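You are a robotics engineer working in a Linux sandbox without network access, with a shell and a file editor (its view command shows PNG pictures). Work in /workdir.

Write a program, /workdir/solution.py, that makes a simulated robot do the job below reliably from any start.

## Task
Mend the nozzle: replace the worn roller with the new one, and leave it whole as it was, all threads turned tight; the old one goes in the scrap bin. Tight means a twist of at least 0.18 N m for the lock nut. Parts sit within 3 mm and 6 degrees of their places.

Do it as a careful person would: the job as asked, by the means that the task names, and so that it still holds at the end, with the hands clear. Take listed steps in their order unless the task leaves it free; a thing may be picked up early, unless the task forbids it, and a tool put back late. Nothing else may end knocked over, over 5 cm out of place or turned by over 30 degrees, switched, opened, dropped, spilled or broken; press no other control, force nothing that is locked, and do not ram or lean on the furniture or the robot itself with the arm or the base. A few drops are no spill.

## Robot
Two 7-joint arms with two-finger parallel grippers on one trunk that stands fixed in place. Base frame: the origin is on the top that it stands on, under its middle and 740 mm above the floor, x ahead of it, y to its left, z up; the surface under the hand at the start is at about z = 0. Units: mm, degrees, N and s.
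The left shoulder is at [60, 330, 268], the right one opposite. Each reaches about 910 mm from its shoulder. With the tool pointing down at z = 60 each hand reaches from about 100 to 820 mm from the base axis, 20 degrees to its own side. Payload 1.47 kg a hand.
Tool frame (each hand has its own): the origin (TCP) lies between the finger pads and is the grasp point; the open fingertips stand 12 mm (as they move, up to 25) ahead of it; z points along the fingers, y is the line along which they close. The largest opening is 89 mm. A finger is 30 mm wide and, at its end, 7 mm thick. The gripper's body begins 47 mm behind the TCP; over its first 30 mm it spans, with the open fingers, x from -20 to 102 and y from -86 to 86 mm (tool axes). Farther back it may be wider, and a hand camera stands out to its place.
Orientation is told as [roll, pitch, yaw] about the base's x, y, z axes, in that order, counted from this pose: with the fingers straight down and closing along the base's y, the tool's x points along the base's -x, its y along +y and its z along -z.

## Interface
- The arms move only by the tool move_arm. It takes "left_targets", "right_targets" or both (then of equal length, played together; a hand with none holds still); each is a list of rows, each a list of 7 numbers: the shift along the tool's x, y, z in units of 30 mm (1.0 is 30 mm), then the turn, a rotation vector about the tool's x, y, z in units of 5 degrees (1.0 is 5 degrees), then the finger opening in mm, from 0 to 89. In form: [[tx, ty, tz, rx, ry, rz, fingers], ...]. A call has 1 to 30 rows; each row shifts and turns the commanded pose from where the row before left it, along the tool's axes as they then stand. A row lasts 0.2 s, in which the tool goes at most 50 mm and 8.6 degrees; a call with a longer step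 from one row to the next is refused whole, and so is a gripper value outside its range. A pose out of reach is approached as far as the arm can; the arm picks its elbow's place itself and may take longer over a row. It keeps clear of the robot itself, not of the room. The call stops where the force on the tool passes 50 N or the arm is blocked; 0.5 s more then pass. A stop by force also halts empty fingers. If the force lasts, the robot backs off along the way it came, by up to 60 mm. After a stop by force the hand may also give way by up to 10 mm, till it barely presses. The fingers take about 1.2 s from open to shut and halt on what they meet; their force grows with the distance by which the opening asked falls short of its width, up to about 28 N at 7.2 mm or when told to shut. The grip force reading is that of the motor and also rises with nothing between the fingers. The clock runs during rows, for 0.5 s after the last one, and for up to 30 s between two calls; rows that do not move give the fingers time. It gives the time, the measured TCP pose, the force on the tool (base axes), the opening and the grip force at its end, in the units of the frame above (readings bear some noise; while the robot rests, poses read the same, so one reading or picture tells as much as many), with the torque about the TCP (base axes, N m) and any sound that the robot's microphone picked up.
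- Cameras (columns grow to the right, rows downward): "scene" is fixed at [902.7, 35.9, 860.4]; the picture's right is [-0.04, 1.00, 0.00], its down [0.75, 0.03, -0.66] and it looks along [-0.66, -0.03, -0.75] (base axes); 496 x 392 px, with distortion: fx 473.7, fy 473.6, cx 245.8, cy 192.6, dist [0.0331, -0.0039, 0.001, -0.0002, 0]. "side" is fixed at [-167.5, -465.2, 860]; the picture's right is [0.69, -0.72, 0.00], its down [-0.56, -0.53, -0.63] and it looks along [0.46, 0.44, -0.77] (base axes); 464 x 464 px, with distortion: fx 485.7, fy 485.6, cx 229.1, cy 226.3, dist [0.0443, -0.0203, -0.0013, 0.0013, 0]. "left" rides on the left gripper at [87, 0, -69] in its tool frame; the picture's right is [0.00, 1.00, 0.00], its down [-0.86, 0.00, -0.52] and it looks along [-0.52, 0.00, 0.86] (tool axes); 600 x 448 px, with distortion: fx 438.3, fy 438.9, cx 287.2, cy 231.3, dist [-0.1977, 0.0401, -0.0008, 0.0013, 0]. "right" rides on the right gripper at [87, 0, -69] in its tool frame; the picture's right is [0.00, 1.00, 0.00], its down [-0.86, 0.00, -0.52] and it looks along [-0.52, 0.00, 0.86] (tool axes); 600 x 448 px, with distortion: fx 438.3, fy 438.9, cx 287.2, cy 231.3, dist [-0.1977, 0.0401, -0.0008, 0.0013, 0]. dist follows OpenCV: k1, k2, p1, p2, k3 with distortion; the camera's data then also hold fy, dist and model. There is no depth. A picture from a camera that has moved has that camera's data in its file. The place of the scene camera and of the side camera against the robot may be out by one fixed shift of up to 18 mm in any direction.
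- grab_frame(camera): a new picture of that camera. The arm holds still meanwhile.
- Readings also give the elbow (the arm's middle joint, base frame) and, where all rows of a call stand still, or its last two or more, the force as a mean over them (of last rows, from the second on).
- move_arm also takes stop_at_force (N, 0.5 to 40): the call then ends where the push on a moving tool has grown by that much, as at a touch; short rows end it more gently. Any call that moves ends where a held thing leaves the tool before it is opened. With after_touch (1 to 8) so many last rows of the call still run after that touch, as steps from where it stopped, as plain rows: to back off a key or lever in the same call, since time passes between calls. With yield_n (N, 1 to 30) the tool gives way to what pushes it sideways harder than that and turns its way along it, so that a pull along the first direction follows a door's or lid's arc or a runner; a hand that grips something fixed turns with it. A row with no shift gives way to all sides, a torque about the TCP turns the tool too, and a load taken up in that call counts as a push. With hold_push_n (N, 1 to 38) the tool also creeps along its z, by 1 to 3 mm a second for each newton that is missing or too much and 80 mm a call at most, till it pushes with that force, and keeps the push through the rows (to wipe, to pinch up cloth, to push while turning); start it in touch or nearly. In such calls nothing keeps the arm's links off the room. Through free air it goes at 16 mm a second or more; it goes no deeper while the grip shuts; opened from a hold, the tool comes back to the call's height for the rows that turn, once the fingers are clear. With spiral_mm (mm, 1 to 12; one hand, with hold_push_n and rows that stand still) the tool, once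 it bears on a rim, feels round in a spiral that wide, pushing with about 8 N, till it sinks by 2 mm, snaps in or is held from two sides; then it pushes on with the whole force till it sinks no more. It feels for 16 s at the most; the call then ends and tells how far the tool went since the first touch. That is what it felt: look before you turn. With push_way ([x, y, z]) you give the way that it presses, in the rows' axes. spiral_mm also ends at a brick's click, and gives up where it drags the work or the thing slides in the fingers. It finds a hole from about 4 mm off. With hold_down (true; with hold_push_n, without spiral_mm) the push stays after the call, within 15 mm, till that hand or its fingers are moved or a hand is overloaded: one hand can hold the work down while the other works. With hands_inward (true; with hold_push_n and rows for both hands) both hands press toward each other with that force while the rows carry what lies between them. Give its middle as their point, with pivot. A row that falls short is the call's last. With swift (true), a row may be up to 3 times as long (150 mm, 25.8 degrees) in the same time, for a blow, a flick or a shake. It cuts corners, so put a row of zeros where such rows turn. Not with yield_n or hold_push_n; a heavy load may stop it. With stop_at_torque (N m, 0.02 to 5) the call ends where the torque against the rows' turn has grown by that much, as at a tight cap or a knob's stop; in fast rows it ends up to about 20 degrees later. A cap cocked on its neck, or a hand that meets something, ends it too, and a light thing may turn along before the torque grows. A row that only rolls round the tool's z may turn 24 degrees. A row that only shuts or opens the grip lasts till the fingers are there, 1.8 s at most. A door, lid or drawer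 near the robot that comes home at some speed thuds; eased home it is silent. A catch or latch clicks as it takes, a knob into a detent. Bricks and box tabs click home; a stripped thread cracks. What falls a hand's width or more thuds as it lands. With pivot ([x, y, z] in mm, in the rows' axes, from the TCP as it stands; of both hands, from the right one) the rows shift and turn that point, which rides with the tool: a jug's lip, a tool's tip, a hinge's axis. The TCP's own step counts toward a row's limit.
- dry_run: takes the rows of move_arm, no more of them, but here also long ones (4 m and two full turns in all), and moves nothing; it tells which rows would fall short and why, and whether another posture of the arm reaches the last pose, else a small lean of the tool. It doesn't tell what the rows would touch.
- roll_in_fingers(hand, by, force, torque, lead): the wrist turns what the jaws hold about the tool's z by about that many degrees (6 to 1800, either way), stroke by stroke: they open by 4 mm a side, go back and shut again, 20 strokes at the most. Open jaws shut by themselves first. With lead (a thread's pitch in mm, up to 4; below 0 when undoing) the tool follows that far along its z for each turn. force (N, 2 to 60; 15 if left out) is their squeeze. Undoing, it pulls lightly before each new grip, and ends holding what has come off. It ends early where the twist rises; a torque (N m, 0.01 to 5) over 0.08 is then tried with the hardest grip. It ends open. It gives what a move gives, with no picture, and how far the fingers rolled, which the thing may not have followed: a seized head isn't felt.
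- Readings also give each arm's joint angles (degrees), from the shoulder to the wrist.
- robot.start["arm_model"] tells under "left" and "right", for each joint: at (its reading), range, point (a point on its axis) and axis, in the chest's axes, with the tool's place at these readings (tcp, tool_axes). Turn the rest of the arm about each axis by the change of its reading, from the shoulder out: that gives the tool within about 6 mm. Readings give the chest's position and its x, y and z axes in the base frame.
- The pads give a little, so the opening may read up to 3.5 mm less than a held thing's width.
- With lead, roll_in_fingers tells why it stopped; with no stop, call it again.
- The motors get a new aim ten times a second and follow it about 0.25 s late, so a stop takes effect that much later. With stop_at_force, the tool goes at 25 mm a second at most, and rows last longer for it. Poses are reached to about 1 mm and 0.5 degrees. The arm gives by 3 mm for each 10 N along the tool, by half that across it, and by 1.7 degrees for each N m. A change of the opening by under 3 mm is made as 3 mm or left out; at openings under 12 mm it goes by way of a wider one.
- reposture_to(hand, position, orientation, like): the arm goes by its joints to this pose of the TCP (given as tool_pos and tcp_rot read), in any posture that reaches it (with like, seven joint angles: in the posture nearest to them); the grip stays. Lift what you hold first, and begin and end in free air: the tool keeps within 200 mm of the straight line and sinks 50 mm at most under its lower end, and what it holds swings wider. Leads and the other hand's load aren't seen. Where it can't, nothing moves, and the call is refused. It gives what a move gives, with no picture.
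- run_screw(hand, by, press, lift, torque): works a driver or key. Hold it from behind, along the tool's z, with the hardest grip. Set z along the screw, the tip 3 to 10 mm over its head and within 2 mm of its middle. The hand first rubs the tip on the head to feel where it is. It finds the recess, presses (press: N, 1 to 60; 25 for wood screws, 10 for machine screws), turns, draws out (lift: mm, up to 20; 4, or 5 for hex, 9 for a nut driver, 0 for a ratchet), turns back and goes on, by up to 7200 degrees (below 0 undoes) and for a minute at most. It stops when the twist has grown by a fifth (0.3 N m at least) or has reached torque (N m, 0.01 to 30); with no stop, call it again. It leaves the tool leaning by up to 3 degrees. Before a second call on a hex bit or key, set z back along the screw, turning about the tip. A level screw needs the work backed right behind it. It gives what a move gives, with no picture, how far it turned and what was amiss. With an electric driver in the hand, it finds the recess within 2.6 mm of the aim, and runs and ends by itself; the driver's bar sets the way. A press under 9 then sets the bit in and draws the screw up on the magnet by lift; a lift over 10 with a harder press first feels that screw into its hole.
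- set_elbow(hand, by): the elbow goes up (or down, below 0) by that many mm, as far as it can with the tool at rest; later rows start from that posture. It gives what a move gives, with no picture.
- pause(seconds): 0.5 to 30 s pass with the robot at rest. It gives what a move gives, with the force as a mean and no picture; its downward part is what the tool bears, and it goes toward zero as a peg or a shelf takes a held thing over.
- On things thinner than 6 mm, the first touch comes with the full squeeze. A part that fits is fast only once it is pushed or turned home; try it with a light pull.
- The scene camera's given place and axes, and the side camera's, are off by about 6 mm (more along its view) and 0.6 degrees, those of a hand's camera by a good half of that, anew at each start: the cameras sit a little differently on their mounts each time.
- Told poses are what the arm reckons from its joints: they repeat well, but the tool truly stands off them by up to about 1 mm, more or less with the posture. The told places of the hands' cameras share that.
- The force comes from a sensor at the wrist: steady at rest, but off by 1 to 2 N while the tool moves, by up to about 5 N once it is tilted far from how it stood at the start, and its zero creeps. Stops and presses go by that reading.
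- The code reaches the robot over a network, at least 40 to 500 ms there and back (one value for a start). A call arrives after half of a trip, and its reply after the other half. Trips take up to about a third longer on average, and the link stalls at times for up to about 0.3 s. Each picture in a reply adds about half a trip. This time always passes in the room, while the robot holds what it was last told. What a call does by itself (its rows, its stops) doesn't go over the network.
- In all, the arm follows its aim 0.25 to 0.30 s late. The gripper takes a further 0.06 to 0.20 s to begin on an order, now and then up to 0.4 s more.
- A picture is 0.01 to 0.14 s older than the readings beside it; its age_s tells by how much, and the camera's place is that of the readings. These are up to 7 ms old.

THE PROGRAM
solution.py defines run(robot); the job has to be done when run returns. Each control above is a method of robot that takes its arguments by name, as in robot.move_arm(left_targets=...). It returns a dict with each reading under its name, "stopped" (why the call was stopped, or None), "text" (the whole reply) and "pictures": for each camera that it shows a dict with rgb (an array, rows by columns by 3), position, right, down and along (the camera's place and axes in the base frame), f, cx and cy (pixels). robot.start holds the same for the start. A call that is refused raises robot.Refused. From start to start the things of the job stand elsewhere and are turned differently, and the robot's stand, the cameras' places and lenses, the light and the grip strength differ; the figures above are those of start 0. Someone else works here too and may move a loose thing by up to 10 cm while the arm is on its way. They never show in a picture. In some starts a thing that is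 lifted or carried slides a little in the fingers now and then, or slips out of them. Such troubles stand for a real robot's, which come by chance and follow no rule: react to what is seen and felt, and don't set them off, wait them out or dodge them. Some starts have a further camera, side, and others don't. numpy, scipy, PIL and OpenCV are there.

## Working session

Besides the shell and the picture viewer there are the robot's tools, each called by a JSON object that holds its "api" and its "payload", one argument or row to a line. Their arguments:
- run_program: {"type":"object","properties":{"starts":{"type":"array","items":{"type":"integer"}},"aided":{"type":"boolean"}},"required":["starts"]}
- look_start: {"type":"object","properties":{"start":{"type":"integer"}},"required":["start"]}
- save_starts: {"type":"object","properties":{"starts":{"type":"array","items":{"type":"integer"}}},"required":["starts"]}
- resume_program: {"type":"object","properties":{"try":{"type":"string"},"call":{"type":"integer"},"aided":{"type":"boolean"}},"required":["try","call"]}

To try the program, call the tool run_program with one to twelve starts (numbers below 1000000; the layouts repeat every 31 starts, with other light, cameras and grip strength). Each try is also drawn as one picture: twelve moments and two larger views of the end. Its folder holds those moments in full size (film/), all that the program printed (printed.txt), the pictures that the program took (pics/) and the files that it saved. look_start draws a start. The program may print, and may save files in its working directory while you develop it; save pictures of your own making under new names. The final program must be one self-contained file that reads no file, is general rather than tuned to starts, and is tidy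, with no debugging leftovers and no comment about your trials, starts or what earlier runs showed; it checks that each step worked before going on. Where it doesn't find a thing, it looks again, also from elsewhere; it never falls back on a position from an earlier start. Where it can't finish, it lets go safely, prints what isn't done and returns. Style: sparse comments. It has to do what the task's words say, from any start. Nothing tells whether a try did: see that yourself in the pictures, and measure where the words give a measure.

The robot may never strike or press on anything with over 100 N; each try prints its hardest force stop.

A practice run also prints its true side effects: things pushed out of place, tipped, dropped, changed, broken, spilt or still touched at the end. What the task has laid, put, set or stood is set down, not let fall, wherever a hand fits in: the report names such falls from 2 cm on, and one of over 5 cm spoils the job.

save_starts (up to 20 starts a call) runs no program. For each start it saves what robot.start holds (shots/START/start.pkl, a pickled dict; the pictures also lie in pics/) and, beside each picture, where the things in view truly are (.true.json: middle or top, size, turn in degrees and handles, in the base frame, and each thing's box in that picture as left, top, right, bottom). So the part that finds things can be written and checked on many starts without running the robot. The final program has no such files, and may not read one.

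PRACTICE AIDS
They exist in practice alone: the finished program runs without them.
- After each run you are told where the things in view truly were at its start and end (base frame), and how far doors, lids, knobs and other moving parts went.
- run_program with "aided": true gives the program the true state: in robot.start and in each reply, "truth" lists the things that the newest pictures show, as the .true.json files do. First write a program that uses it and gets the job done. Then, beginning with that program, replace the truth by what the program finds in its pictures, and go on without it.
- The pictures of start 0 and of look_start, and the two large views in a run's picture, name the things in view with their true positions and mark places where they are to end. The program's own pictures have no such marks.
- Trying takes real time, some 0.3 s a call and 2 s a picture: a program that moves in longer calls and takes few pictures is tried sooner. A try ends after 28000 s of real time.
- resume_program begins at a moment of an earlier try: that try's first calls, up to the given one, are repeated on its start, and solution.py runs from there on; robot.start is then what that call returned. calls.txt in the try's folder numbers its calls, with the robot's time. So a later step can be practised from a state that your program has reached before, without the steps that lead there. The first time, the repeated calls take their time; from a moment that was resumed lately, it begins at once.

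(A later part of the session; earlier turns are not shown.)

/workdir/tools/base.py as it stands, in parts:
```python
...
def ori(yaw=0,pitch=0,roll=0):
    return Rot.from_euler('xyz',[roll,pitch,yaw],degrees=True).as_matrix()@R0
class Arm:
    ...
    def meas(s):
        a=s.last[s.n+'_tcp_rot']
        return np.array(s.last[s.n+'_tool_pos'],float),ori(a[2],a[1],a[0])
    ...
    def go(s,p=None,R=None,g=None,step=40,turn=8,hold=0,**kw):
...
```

```bash
cd /workdir; ls; ls runs tools; nproc; free -g; cat tools/base.py; cat tools/cam.py
```

```text
pics
runs
shots
solution.py
start0
tools
view
runs:
003_start0
004_start0
005_start0
006_start0
007_start0
008_start0
009_start0
010_start0
011_start0
012_start0

tools:
base.py
cal0.npy
cam.py
mont.py
summ.py
2
               total        used        free      shared  buff/cache   available
Mem:               3           0           3           0           0           3
Swap:              0           0           0
import numpy as np, cv2, pickle
from scipy.spatial.transform import Rotation as Rot
R0=np.diag([-1.,1.,-1.])
def ori(yaw=0,pitch=0,roll=0):
    return Rot.from_euler('xyz',[roll,pitch,yaw],degrees=True).as_matrix()@R0
class Arm:
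    def __init__(s,robot,name):
        s.r=robot;s.n=name;s.last=robot.start
        s.p,s.R=s.meas();s.g=s.last[name+'_grip_width']
        if s.last[name+'_grasp_force']>5: s.g=0
    def meas(s):
        a=s.last[s.n+'_tcp_rot']
        return np.array(s.last[s.n+'_tool_pos'],float),ori(a[2],a[1],a[0])
    def rows(s,p,R,g,step=40,turn=8):
        rv=Rot.from_matrix(s.R.T@R).as_rotvec()
        n=max(1,int(np.ceil(max(np.linalg.norm(p-s.p)/step,np.degrees(np.linalg.norm(rv))/turn))))
        out=[];Rc=s.R
        for i in range(n):
            out.append([*(Rc.T@(p-s.p)/n/30),*(np.degrees(rv)/n/5),g])
            Rc=Rc@Rot.from_rotvec(rv/n).as_matrix()
        return [[float(v) for v in r] for r in out]
    def go(s,p=None,R=None,g=None,step=40,turn=8,hold=0,**kw):
        p=s.p if p is None else np.array(p,float);R=s.R if R is None else R;g=s.g if g is None else g
        rows=s.rows(p,R,g,step,turn)+[[0,0,0,0,0,0,g]]*hold
        for i in range(0,len(rows),30):
            s.last=s.r.move_arm(**{s.n+'_targets':rows[i:i+30]},**kw)
            if s.last['stopped']: break
        s.g=g
        mp,mR=s.meas()
        if s.last['stopped'] or np.linalg.norm(mp-p)>4 or Rot.from_matrix(mR.T@R).magnitude()>.04:
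            s.p,s.R=mp,mR
        else: s.p,s.R=p,R
        s.show('go')
        return s.last
    def sync(s,r):
        s.last=r;s.p,s.R=s.meas();s.show('sync');print('  >>',[l for l in r['text'].split('\n') if not l.startswith(('left_','right_','chest','t:'))])
    def show(s,t):
        L=s.last;n=s.n
        if s.quiet and not L['stopped']: return
        j=lambda v:' '.join('%g'%round(float(x),2) for x in v)
        print(t,n[0],L['t'],'| c',j(np.round(s.p,1)),'| p',j(L[n+'_tool_pos']),'| r',j(L[n+'_tcp_rot']),'| F',j(L[n+'_ft_force']),'| T',j(L[n+'_torque']),'| w',L[n+'_grip_width'],L[n+'_grasp_force'],'|',(L['stopped'] or '')[:70][15:])
    quiet=False
    def raw(s,rows,**kw):
        s.last=s.r.move_arm(**{s.n+'_targets':[[float(v) for v in r] for r in rows]},**kw);s.g=rows[-1][6]
        s.p,s.R=s.meas();s.show('raw')
        x=[l for l in s.last['text'].split('\n') if not l.startswith(('left','right','chest','t:'))]
        if x and s.last['stopped']: print('  >>',x)
        return s.last
    def fix(s,p,R,n=2):
        for _ in range(n):
            s.p,s.R=s.meas();s.go(p,R,step=15)
            if np.linalg.norm(s.meas()[0]-p)<.6: break
    def look(s,target,dist,yaw=0,pitch=0,name=None):
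        R=ori(yaw,pitch)
        al=R@np.array([-.517,0,.856])
        cam=np.array(target,float)-al*dist
        s.go(cam-R@np.array([87,0,-69.]),R)
        return s.snap(name)
    def snap(s,name):
        r=s.r.grab_frame(camera=s.n)
        pic=r['pictures'][s.n]
        if name:
            pic=dict(pic);pic['tcp']=s.last[s.n+'_tool_pos'];pic['rot']=s.last[s.n+'_tcp_rot'];pic['truth']=r.get('truth')
            pickle.dump(pic,open(name+'.pkl','wb'));cv2.imwrite(name+'.png',pic['rgb'][...,::-1])
        return pic

def truth(robot,names=None):
    r=robot.grab_frame(camera='scene')
    T=r['truth']
    T=T['things'] if isinstance(T,dict) else T
    for t in T:
        if 'centre' in t and (names is None or t['name'] in names): print('    truth',t['name'],t['centre'],t['yaw'],t['tilt'],t['foot_top_z'])
    return T
import numpy as np, cv2, pickle, json
def load(f):
    if f.endswith('.pkl'): return pickle.load(open(f,'rb'))
    p=json.load(open(f[:-4]+'.json')); p={k:(np.array(v) if isinstance(v,list) else v) for k,v in p.items()}
    p['rgb']=cv2.imread(f)[...,::-1].copy(); return p
def Rm(p):
    M=np.array([p['right'],p['down'],p['along']],float);u,_,v=np.linalg.svd(M);return u@v
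def proj(p,X):
    X=np.asarray(X,float);c=(X-p['position'])@Rm(p).T
    x=c[...,0]/c[...,2];y=c[...,1]/c[...,2];k1,k2,p1,p2,k3=p['dist'];r=x*x+y*y
    d=1+k1*r+k2*r*r+k3*r**3
    return np.stack([p['f']*(x*d+2*p1*x*y+p2*(r+2*x*x))+p['cx'],p['fy']*(y*d+p1*(r+2*y*y)+2*p2*x*y)+p['cy']],-1)
def ray(p,uv):
    uv=np.asarray(uv,float);K=np.array([[p['f'],0,p['cx']],[0,p['fy'],p['cy']],[0,0,1]])
    n=cv2.undistortPointsIter(uv.reshape(-1,1,2),K,np.array(p['dist'],float),None,None,(3,40,1e-9)).reshape(-1,2)
    d=np.c_[n,np.ones(len(n))]@Rm(p);d/=np.linalg.norm(d,axis=1)[:,None]
    return d.reshape(uv.shape[:-1]+(3,))
def onz(p,uv,z):
    d=ray(p,uv);return p['position']+d*((z-p['position'][2])/d[...,2])[...,None]
def tri(obs):
    A=np.zeros((3,3));b=np.zeros(3)
    for p,uv in obs:
        d=ray(p,uv);M=np.eye(3)-np.outer(d,d);A+=M;b+=M@p['position']
    X=np.linalg.solve(A,b);return X,[np.round(proj(p,X)-uv,1) for p,uv in obs]
def ortho(p,z,x0,x1,y0,y1,s=4,grid=10):
    xs=np.arange(x0,x1,1/s);ys=np.arange(y0,y1,1/s)
    X=np.stack([*np.meshgrid(xs,ys,indexing='ij'),np.full((len(xs),len(ys)),z)],-1)
    uv=proj(p,X).astype(np.float32)
    im=cv2.remap(p['rgb'][...,::-1].copy(),uv[...,0],uv[...,1],cv2.INTER_CUBIC)
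    if grid:
        o=im.copy()
        for x in range(int(np.ceil(x0/grid)*grid),int(x1),grid):
            cv2.line(o,(0,int((x-x0)*s)),(im.shape[1],int((x-x0)*s)),(0,255,0),1)
        for y in range(int(np.ceil(y0/grid)*grid),int(y1),grid):
            cv2.line(o,(int((y-y0)*s),0),(int((y-y0)*s),im.shape[0]),(0,255,0),1)
        im=cv2.addWeighted(im,.8,o,.2,0)
        for x in range(int(np.ceil(x0/grid)*grid),int(x1),grid): cv2.putText(im,str(x),(0,int((x-x0)*s)+4),0,.4,(0,255,255),1)
        for y in range(int(np.ceil(y0/grid/2)*grid*2),int(y1),grid*2): cv2.putText(im,str(y),(int((y-y0)*s)-10,10),0,.4,(0,255,255),1)
    return im
def crop(p,u0,u1,v0,v1,s=4,gam=1):
    im=p['rgb'][v0:v1,u0:u1,::-1]
    if gam!=1: im=(255*(im/255.)**gam).astype(np.uint8)
    im=cv2.resize(im,None,fx=s,fy=s,interpolation=cv2.INTER_CUBIC)
    for u in range(int(np.ceil(u0/20)*20),u1,20):
        x=int((u-u0+.5)*s);cv2.line(im,(x,0),(x,8),(0,255,255),1);cv2.putText(im,str(u),(x-10,20),0,.4,(0,255,255),1)
    for v in range(int(np.ceil(v0/20)*20),v1,20):
        y=int((v-v0+.5)*s);cv2.line(im,(0,y),(8,y),(0,255,255),1);cv2.putText(im,str(v),(10,y+4),0,.4,(0,255,255),1)
    return im
from scipy.spatial.transform import Rotation as Rot
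def fixcam(p,c):
    q=dict(p);M=Rm(p)
    q['position']=p['position']+c[:3]@M
    M=Rot.from_rotvec(np.radians(c[3:6])).as_matrix()@M
    q['right'],q['down'],q['along']=M
    return q
```

```bash
cd /workdir; sed -n '/^def run/,$p' solution.py; ls runs/012_start0 runs/012_start0/pics | head -80; cat shots/0/pics/*left*.true.json | head -80
```

```text
def run(robot):
    L=Arm(robot,'left');Rr=Arm(robot,'right');Arm.quiet=True
    L.go(L.p+[0,0,60]);L.go([265,345,180],ori(0));L.go(R=ori(90),g=50);L.go([265,345,70]);Arm.quiet=False
    L.go([265,345,40],stop_at_force=5);L.go(g=0,hold=2);L.go(g=50,hold=2);Arm.quiet=True;L.go([265,345,220])
    Rr.go([277,-348,120],ori(-56),g=60);Arm.quiet=False
    Rr.go([277,-348,38],stop_at_force=5);Rr.go(g=0,hold=2);Rr.snap('n0');Rr.go(Rr.p+[0,0,70]);Rr.snap('n1');truth(robot,['new roller'])
    Rr.go([283.2,19.3,110],ori(-90));Rr.snap('n2');truth(robot,['new roller','turbo nozzle'])
    Rr.go([283.2,19.3,45],step=5,stop_at_force=6);truth(robot,['new roller']);Rr.snap('n3')
    Rr.go(g=Rr.last['right_grip_width']+4,hold=3);truth(robot,['new roller']);Rr.go(Rr.p+[0,0,80]);truth(robot,['new roller','turbo nozzle'])
    Arm.quiet=True
    Rr.look([300,20,45],260,yaw=0,pitch=20,name='s0')
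    Rr.look([284,-90,45],170,yaw=-90,pitch=0,name='s1')
    Rr.go([330,-330,250],ori(-90))
    L.go([199.5,18.5,120],ori(90),g=21);L.go([199.5,18.5,60]);Arm.quiet=False
    L.go([199.5,18.5,28.5],stop_at_force=5);L.go(g=0,hold=2);L.snap('p0');L.go(L.p+[0,0,70],step=10);truth(robot,['sole plate'])
    L.go([351.2,19.3+(L.p[1]-18.5),100]);truth(robot,['sole plate']);L.snap('p1')
    L.go(L.p-[0,0,45],step=4,stop_at_force=5);truth(robot,['sole plate']);L.snap('p2')
runs/012_start0:
calls.txt
film
film.png
n0.pkl
n0.png
n1.pkl
n1.png
n2.pkl
n2.png
n3.pkl
n3.png
p0.pkl
p0.png
p1.pkl
p1.png
p2.pkl
p2.png
pics
printed.txt
s0.pkl
s0.png
s1.pkl
s1.png
solution.py

runs/012_start0/pics:
163_left.json
163_left.png
176_right.json
176_right.png
178_right.json
178_right.png
179_scene.json
179_scene.png
181_right.json
181_right.png
182_scene.json
182_scene.png
184_scene.json
184_scene.png
185_right.json
185_right.png
187_scene.json
187_scene.png
189_scene.json
189_scene.png
191_right.json
191_right.png
193_right.json
193_right.png
199_left.json
199_left.png
202_scene.json
202_scene.png
204_scene.json
204_scene.png
205_left.json
205_left.png
207_scene.json
207_scene.png
208_left.json
208_left.png
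{"time_s": 0.0, "things": [{"name": "new roller", "centre": [277.0, -348.0, 23.0], "size": [231.0, 40.0, 40.0], "yaw": 124.0, "tilt": 3, "foot_top_z": [-1.0, 46.0]}, {"name": "sole plate", "centre": [306.0, 20.0, 45.0], "size": [248.0, 130.0, 21.0], "yaw": -90.0, "tilt": 0, "foot_top_z": [34.0, 55.0], "box": [-39, -29, 231, 134]}, {"name": "lock nut", "centre": [352.0, 96.0, 46.0], "size": [25.0, 25.0, 18.0], "yaw": -90.0, "tilt": 0, "foot_top_z": [37.0, 54.0], "box": [154, 85, 189, 121]}, {"name": "lock nut", "centre": [352.0, -56.0, 46.0], "size": [25.0, 25.0, 18.0], "yaw": -90.0, "tilt": 0, "foot_top_z": [37.0, 54.0], "box": [-8, 95, 25, 130]}, {"name": "worn roller", "centre": [284.0, 20.0, 36.0], "size": [231.0, 40.0, 40.0], "yaw": -90.0, "tilt": 0, "foot_top_z": [16.0, 56.0], "box": [-32, -12, 199, 62]}, {"name": "scrap bin", "top": [265.0, 345.0, 8.0], "size": [250.0, 100.0], "yaw": -90.0}, {"name": "turbo nozzle", "centre": [339.0, 20.0, 31.0], "size": [248.0, 187.0, 45.0], "yaw": -90.0, "tilt": 0, "foot_top_z": [8.0, 53.0], "box": [-42, -29, 236, 195]}, {"name": "scrap bin", "centre": [265.0, 345.0, 35.0], "size": [290.0, 140.0, 70.0], "yaw": -90.0, "tilt": 0, "foot_top_z": [0.0, 70.0], "box": [298, -30, 614, 103]}, {"name": "leaflet", "centre": [581.0, 81.0, 133.0], "size": [420.0, 193.0, 265.0], "yaw": -100.0, "tilt": 0, "foot_top_z": [0.0, 265.0], "box": [-42, 188, 399, 489]}]}
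```

```bash
cd /workdir; cat tools/mont.py; python3 tools/mont.py view/m.png 3 600 448 runs/012_start0/{n0,n1,n2,n3,s0,s1}.png; cat runs/012_start0/printed.txt | cut -c1-220
```

```text
import sys,cv2,numpy as np
def mont(files,out,cols=4,w=496,h=392,labels=None):
    ims=[]
    for i,f in enumerate(files):
        im=cv2.imread(f) if isinstance(f,str) else f
        s=min(w/im.shape[1],h/im.shape[0])
        im=cv2.resize(im,None,fx=s,fy=s,interpolation=cv2.INTER_AREA if s<1 else cv2.INTER_CUBIC)
        c=np.zeros((h,w,3),np.uint8); c[:im.shape[0],:im.shape[1]]=im[:h,:w]
        lab=labels[i] if labels else (f[-32:] if isinstance(f,str) else str(i))
        cv2.putText(c,str(lab),(4,14),0,0.45,(0,255,255),1)
        ims.append(c)
    while len(ims)%cols: ims.append(np.zeros((h,w,3),np.uint8))
    cv2.imwrite(out,np.vstack([np.hstack(ims[i:i+cols]) for i in range(0,len(ims),cols)]))
if __name__=='__main__':
    mont(sys.argv[5:],sys.argv[1],int(sys.argv[2]),int(sys.argv[3]),int(sys.argv[4]))
go l 300.4 | c 265 345 40 | p 263.5 344.8 40.6 | r 0.3 -0.2 90 | F 0 0.1 0 | T -0.02 0 0 | w 49.6 0.1 | 
go l 303.2 | c 265 345 40 | p 262.9 344.6 40.6 | r 0.2 -0.2 90 | F 0.4 0.4 0.3 | T -0.03 0 0.01 | w 39.4 27.9 | 
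go l 304.9 | c 265 345 40 | p 262.7 345.6 40.8 | r 0.2 -0.2 90 | F 0.1 0.2 0.1 | T -0.04 0.03 0.01 | w 50.0 0.0 | 
go r 312.8 | c 277 -348 38 | p 276.5 -348.4 38.6 | r -0.1 0.1 -55.9 | F 0.2 0 0.2 | T 0.01 0.05 0.02 | w 59.8 0.1 | 
go r 314.7 | c 277 -348 38 | p 276.6 -348.3 38.8 | r 0 0 -55.9 | F 0.4 0.4 0.2 | T -0.04 0.04 0.03 | w 40.1 28.5 | 
go r 316.0 | c 277 -348 108 | p 276.5 -347.9 107.4 | r -0.1 0 -55.8 | F 0.4 -0.1 -1 | T 0.03 0.06 0 | w 40.1 27.9 | 
    truth new roller [277.0, -348.0, 92.0] 124.0 2 [69.0, 115.0]
go r 319.9 | c 283.2 19.3 110 | p 282.9 17.9 110.2 | r -0.1 -0.1 -90 | F 0.4 0.1 -1.3 | T 0 0.07 0.01 | w 40.1 28.2 | 
    truth new roller [283.0, 18.0, 94.0] 90.0 2 [71.0, 117.0]
    truth turbo nozzle [338.0, 20.0, 31.0] -90.0 0 [8.0, 53.0]
go r 322.8 | c 283.1 17.7 75.9 | p 283.1 17.7 75.9 | r -0.1 -0.6 -89.9 | F -0.1 -0.2 -1.1 | T 0.04 -0.01 0.01 | w 39.4 27.7 | 9 (right hand): the force on the tool changed by as muc
    truth new roller [283.0, 19.0, 61.0] 90.0 5 [31.0, 91.0]
go r 326.1 | c 283.1 17.7 75.9 | p 282 19 76.3 | r -0.1 -0.1 -89.9 | F 0 0.2 0.3 | T -0.02 0 0.01 | w 43.2 0.1 | 
    truth new roller [284.0, 20.0, 51.0] 90.0 8 [16.0, 87.0]
go r 327.5 | c 283.1 17.7 155.9 | p 282.2 17.2 156.4 | r 0 0 -89.9 | F -0.3 0 -0.3 | T 0.01 -0.04 0.01 | w 43.2 0.0 | 
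    truth new roller [283.0, 19.0, 51.0] 90.0 8 [16.0, 87.0]
    truth turbo nozzle [338.0, 20.0, 31.0] -90.0 0 [8.0, 53.0]
go l 342.1 | c 196.8 19.8 38.7 | p 196.8 19.8 38.7 | r 0.3 -0.3 89.9 | F -0.1 0.2 0.7 | T -0.02 -0.03 0 | w 20.7 0.0 | 1 (left hand): the force on the tool changed by as much
go l 343.8 | c 196.8 19.8 38.7 | p 197.1 18.7 39 | r 0.3 -0.2 89.9 | F -0.8 1.3 2.2 | T 0.1 -0.09 0.03 | w 13.9 27.8 | 
go l 346.1 | c 196.8 19.8 108.7 | p 196.1 19.7 108.3 | r 0.2 -0.2 89.9 | F -0.3 0.1 -0.9 | T -0.02 -0.09 -0.01 | w 13.9 28.3 | 
    truth sole plate [149.0, 19.0, 80.0] -90.0 0 [69.0, 91.0]
go l 347.6 | c 263.1 19.8 105.1 | p 263.1 19.8 105.1 | r 0.9 -0.4 90.2 | F -0.9 -0.1 0 | T 0.02 -0.08 -0.01 | w 13.9 27.5 | 4 (left hand): the force on the tool passed its limit a
    truth sole plate [216.0, 19.0, 77.0] -90.0 1 [66.0, 89.0]
go l 349.1 | c 262.3 19.3 104.4 | p 262.3 19.3 104.4 | r 0.9 -0.4 89.7 | F -0.7 0.2 0 | T -0.03 -0.03 -0.01 | w 13.9 27.9 | 3 (left hand): the force on the tool changed by as much
    truth sole plate [215.0, 19.0, 77.0] -90.0 1 [65.0, 88.0]
```

View /workdir/view/m.png

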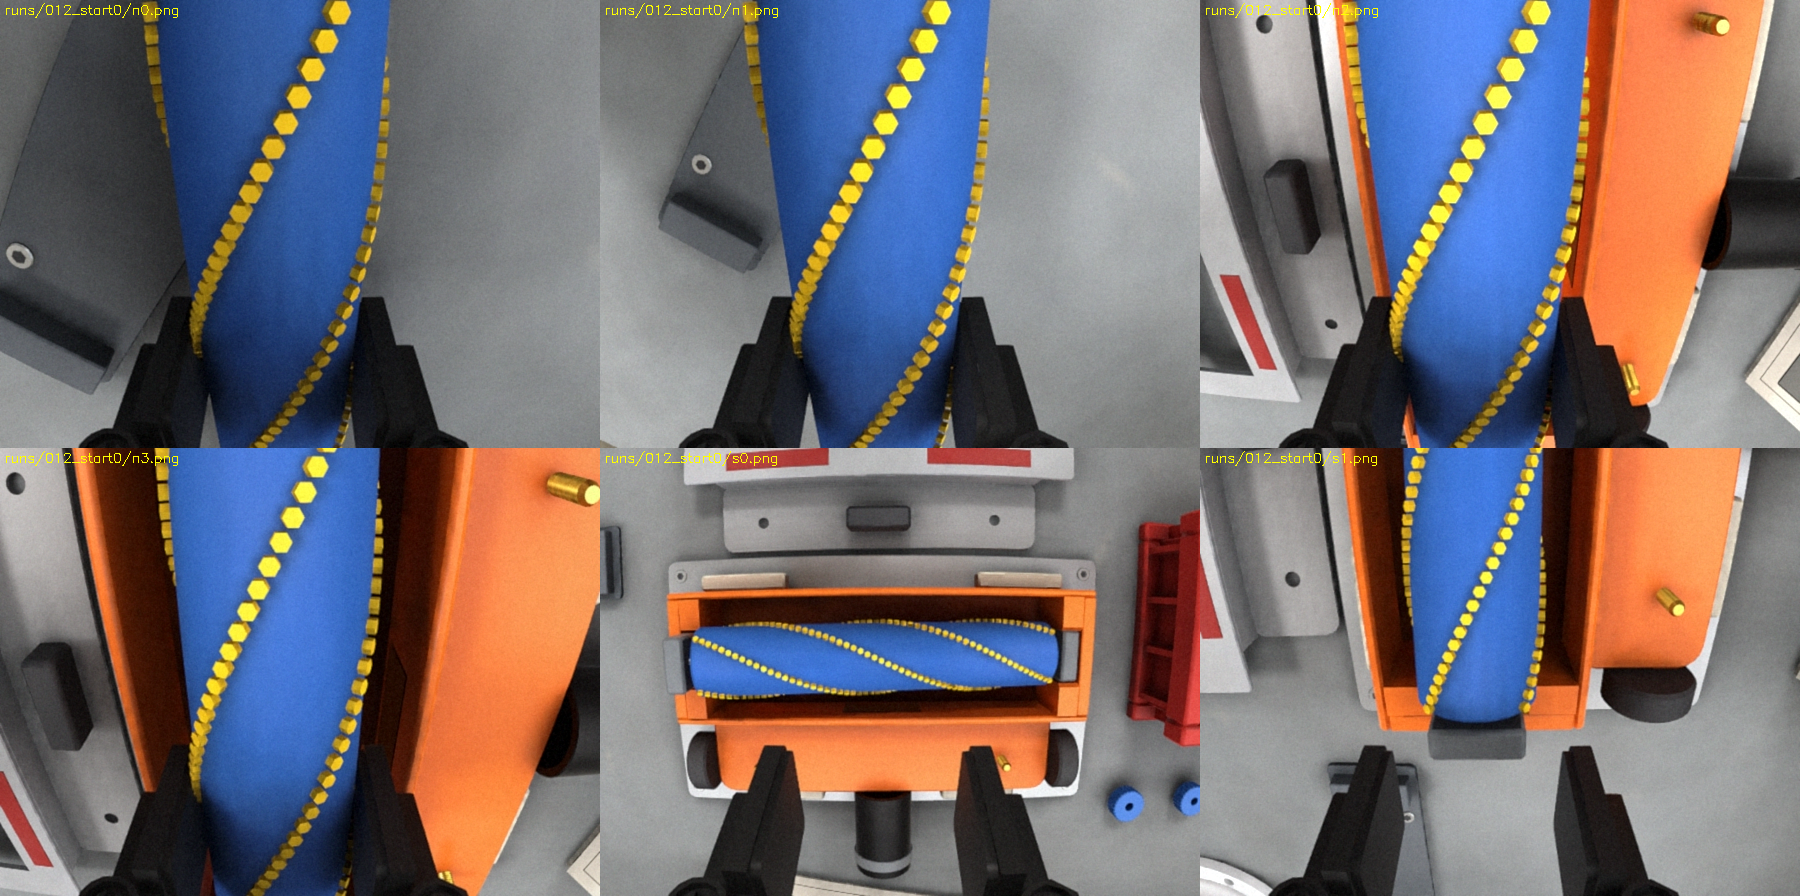

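```bash
cd /workdir; ls runs/004_start0/*.png runs/011_start0/*.png; python3 tools/mont.py view/m.png 3 600 448 runs/004_start0/leaf*.png runs/004_start0/new{0,1,2,3}.png
```

```text
runs/004_start0/film.png
runs/004_start0/leaf0.png
runs/004_start0/leaf1.png
runs/004_start0/leaf2.png
runs/004_start0/leaf3.png
runs/004_start0/leaf4.png
runs/004_start0/new0.png
runs/004_start0/new1.png
runs/004_start0/new2.png
runs/004_start0/new3.png
runs/004_start0/noz0.png
runs/004_start0/noz1.png
runs/004_start0/noz2.png
runs/004_start0/noz3.png
runs/004_start0/noz4.png
runs/004_start0/noz5.png
runs/004_start0/noz6.png
runs/011_start0/b0.png
runs/011_start0/e0.png
runs/011_start0/e1.png
runs/011_start0/e2.png
runs/011_start0/e3.png
runs/011_start0/e4.png
runs/011_start0/film.png
runs/011_start0/in0.png
runs/011_start0/in1.png
runs/011_start0/in2.png
runs/011_start0/in3.png
runs/011_start0/plate0.png
runs/011_start0/r0.png
runs/011_start0/r1.png
runs/011_start0/tab0.png
runs/011_start0/tab1.png
runs/011_start0/tab1a.png
runs/011_start0/tab2.png
runs/011_start0/tab3.png
```

View /workdir/view/m.png

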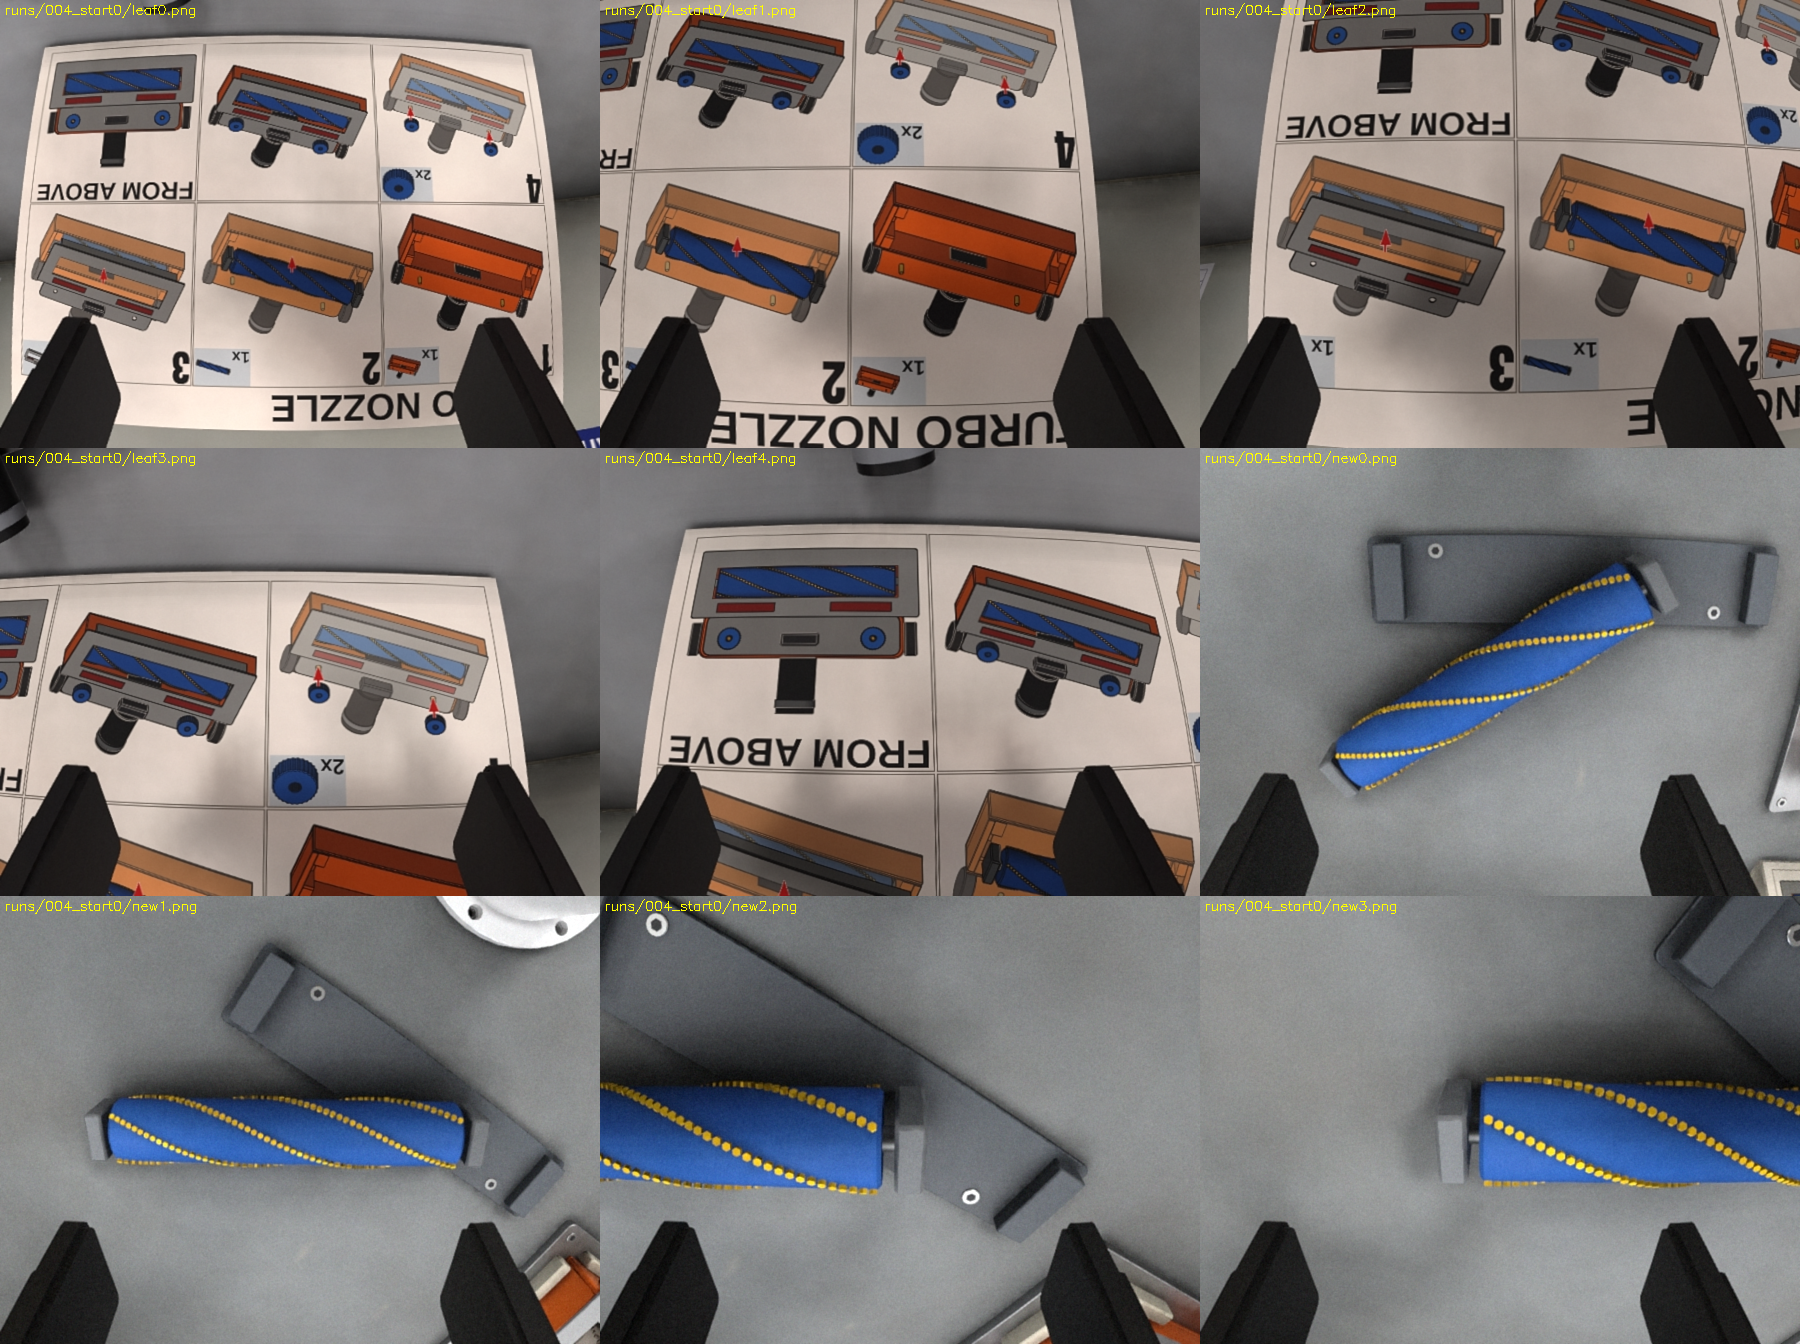

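```bash
cd /workdir; cp tools/base.py solution.py; cat >> solution.py <<'E'
def run(robot):
    L=Arm(robot,'left');Arm.quiet=True
    P=np.array([352.,96,130]);R=ori(90)
    L.go(P,R)
    def err(): 
        p,M=L.meas();return p-L.p,np.degrees(Rot.from_matrix(M@L.R.T).as_rotvec())
    def rep(tag,E):
        print(tag,' '.join('(%.1f %.1f %.1f|%.1f %.1f %.1f)'%(*e[0],*e[1]) for e in E))
    E=[]
    for i in range(6): L.go(hold=1);E.append(err())
    rep('zero',E);E=[]
    for i in range(3): L.last=robot.pause(seconds=1);E.append(err())
    rep('pause',E);E=[]
    for i in range(8): L.go(L.p+[.3,0,0]);E.append(err())
    rep('x.3',E);E=[]
    for i in range(8): L.go(L.p-[0,0,1]);E.append(err())
    rep('z1',E);E=[]
    for i in range(8): L.go(L.p+[0,0,10*(-1)**i]);E.append(err())
    rep('z10',E);E=[]
    for i in range(8): L.go(L.p+[0,0,10*(-1)**i],step=2,hold=3);E.append(err())
    rep('z10slow',E);E=[]
    for i in range(8): L.go(L.p+[0,0,10*(-1)**i],stop_at_force=5);E.append(err())
    rep('z10guard',E);E=[]
    for i in range(6): L.go(L.p+[0,60*(-1)**i,0],hold=4);E.append(err())
    rep('y60',E);E=[]
    print(L.last['text'])
E
```

```text
(no output)
```

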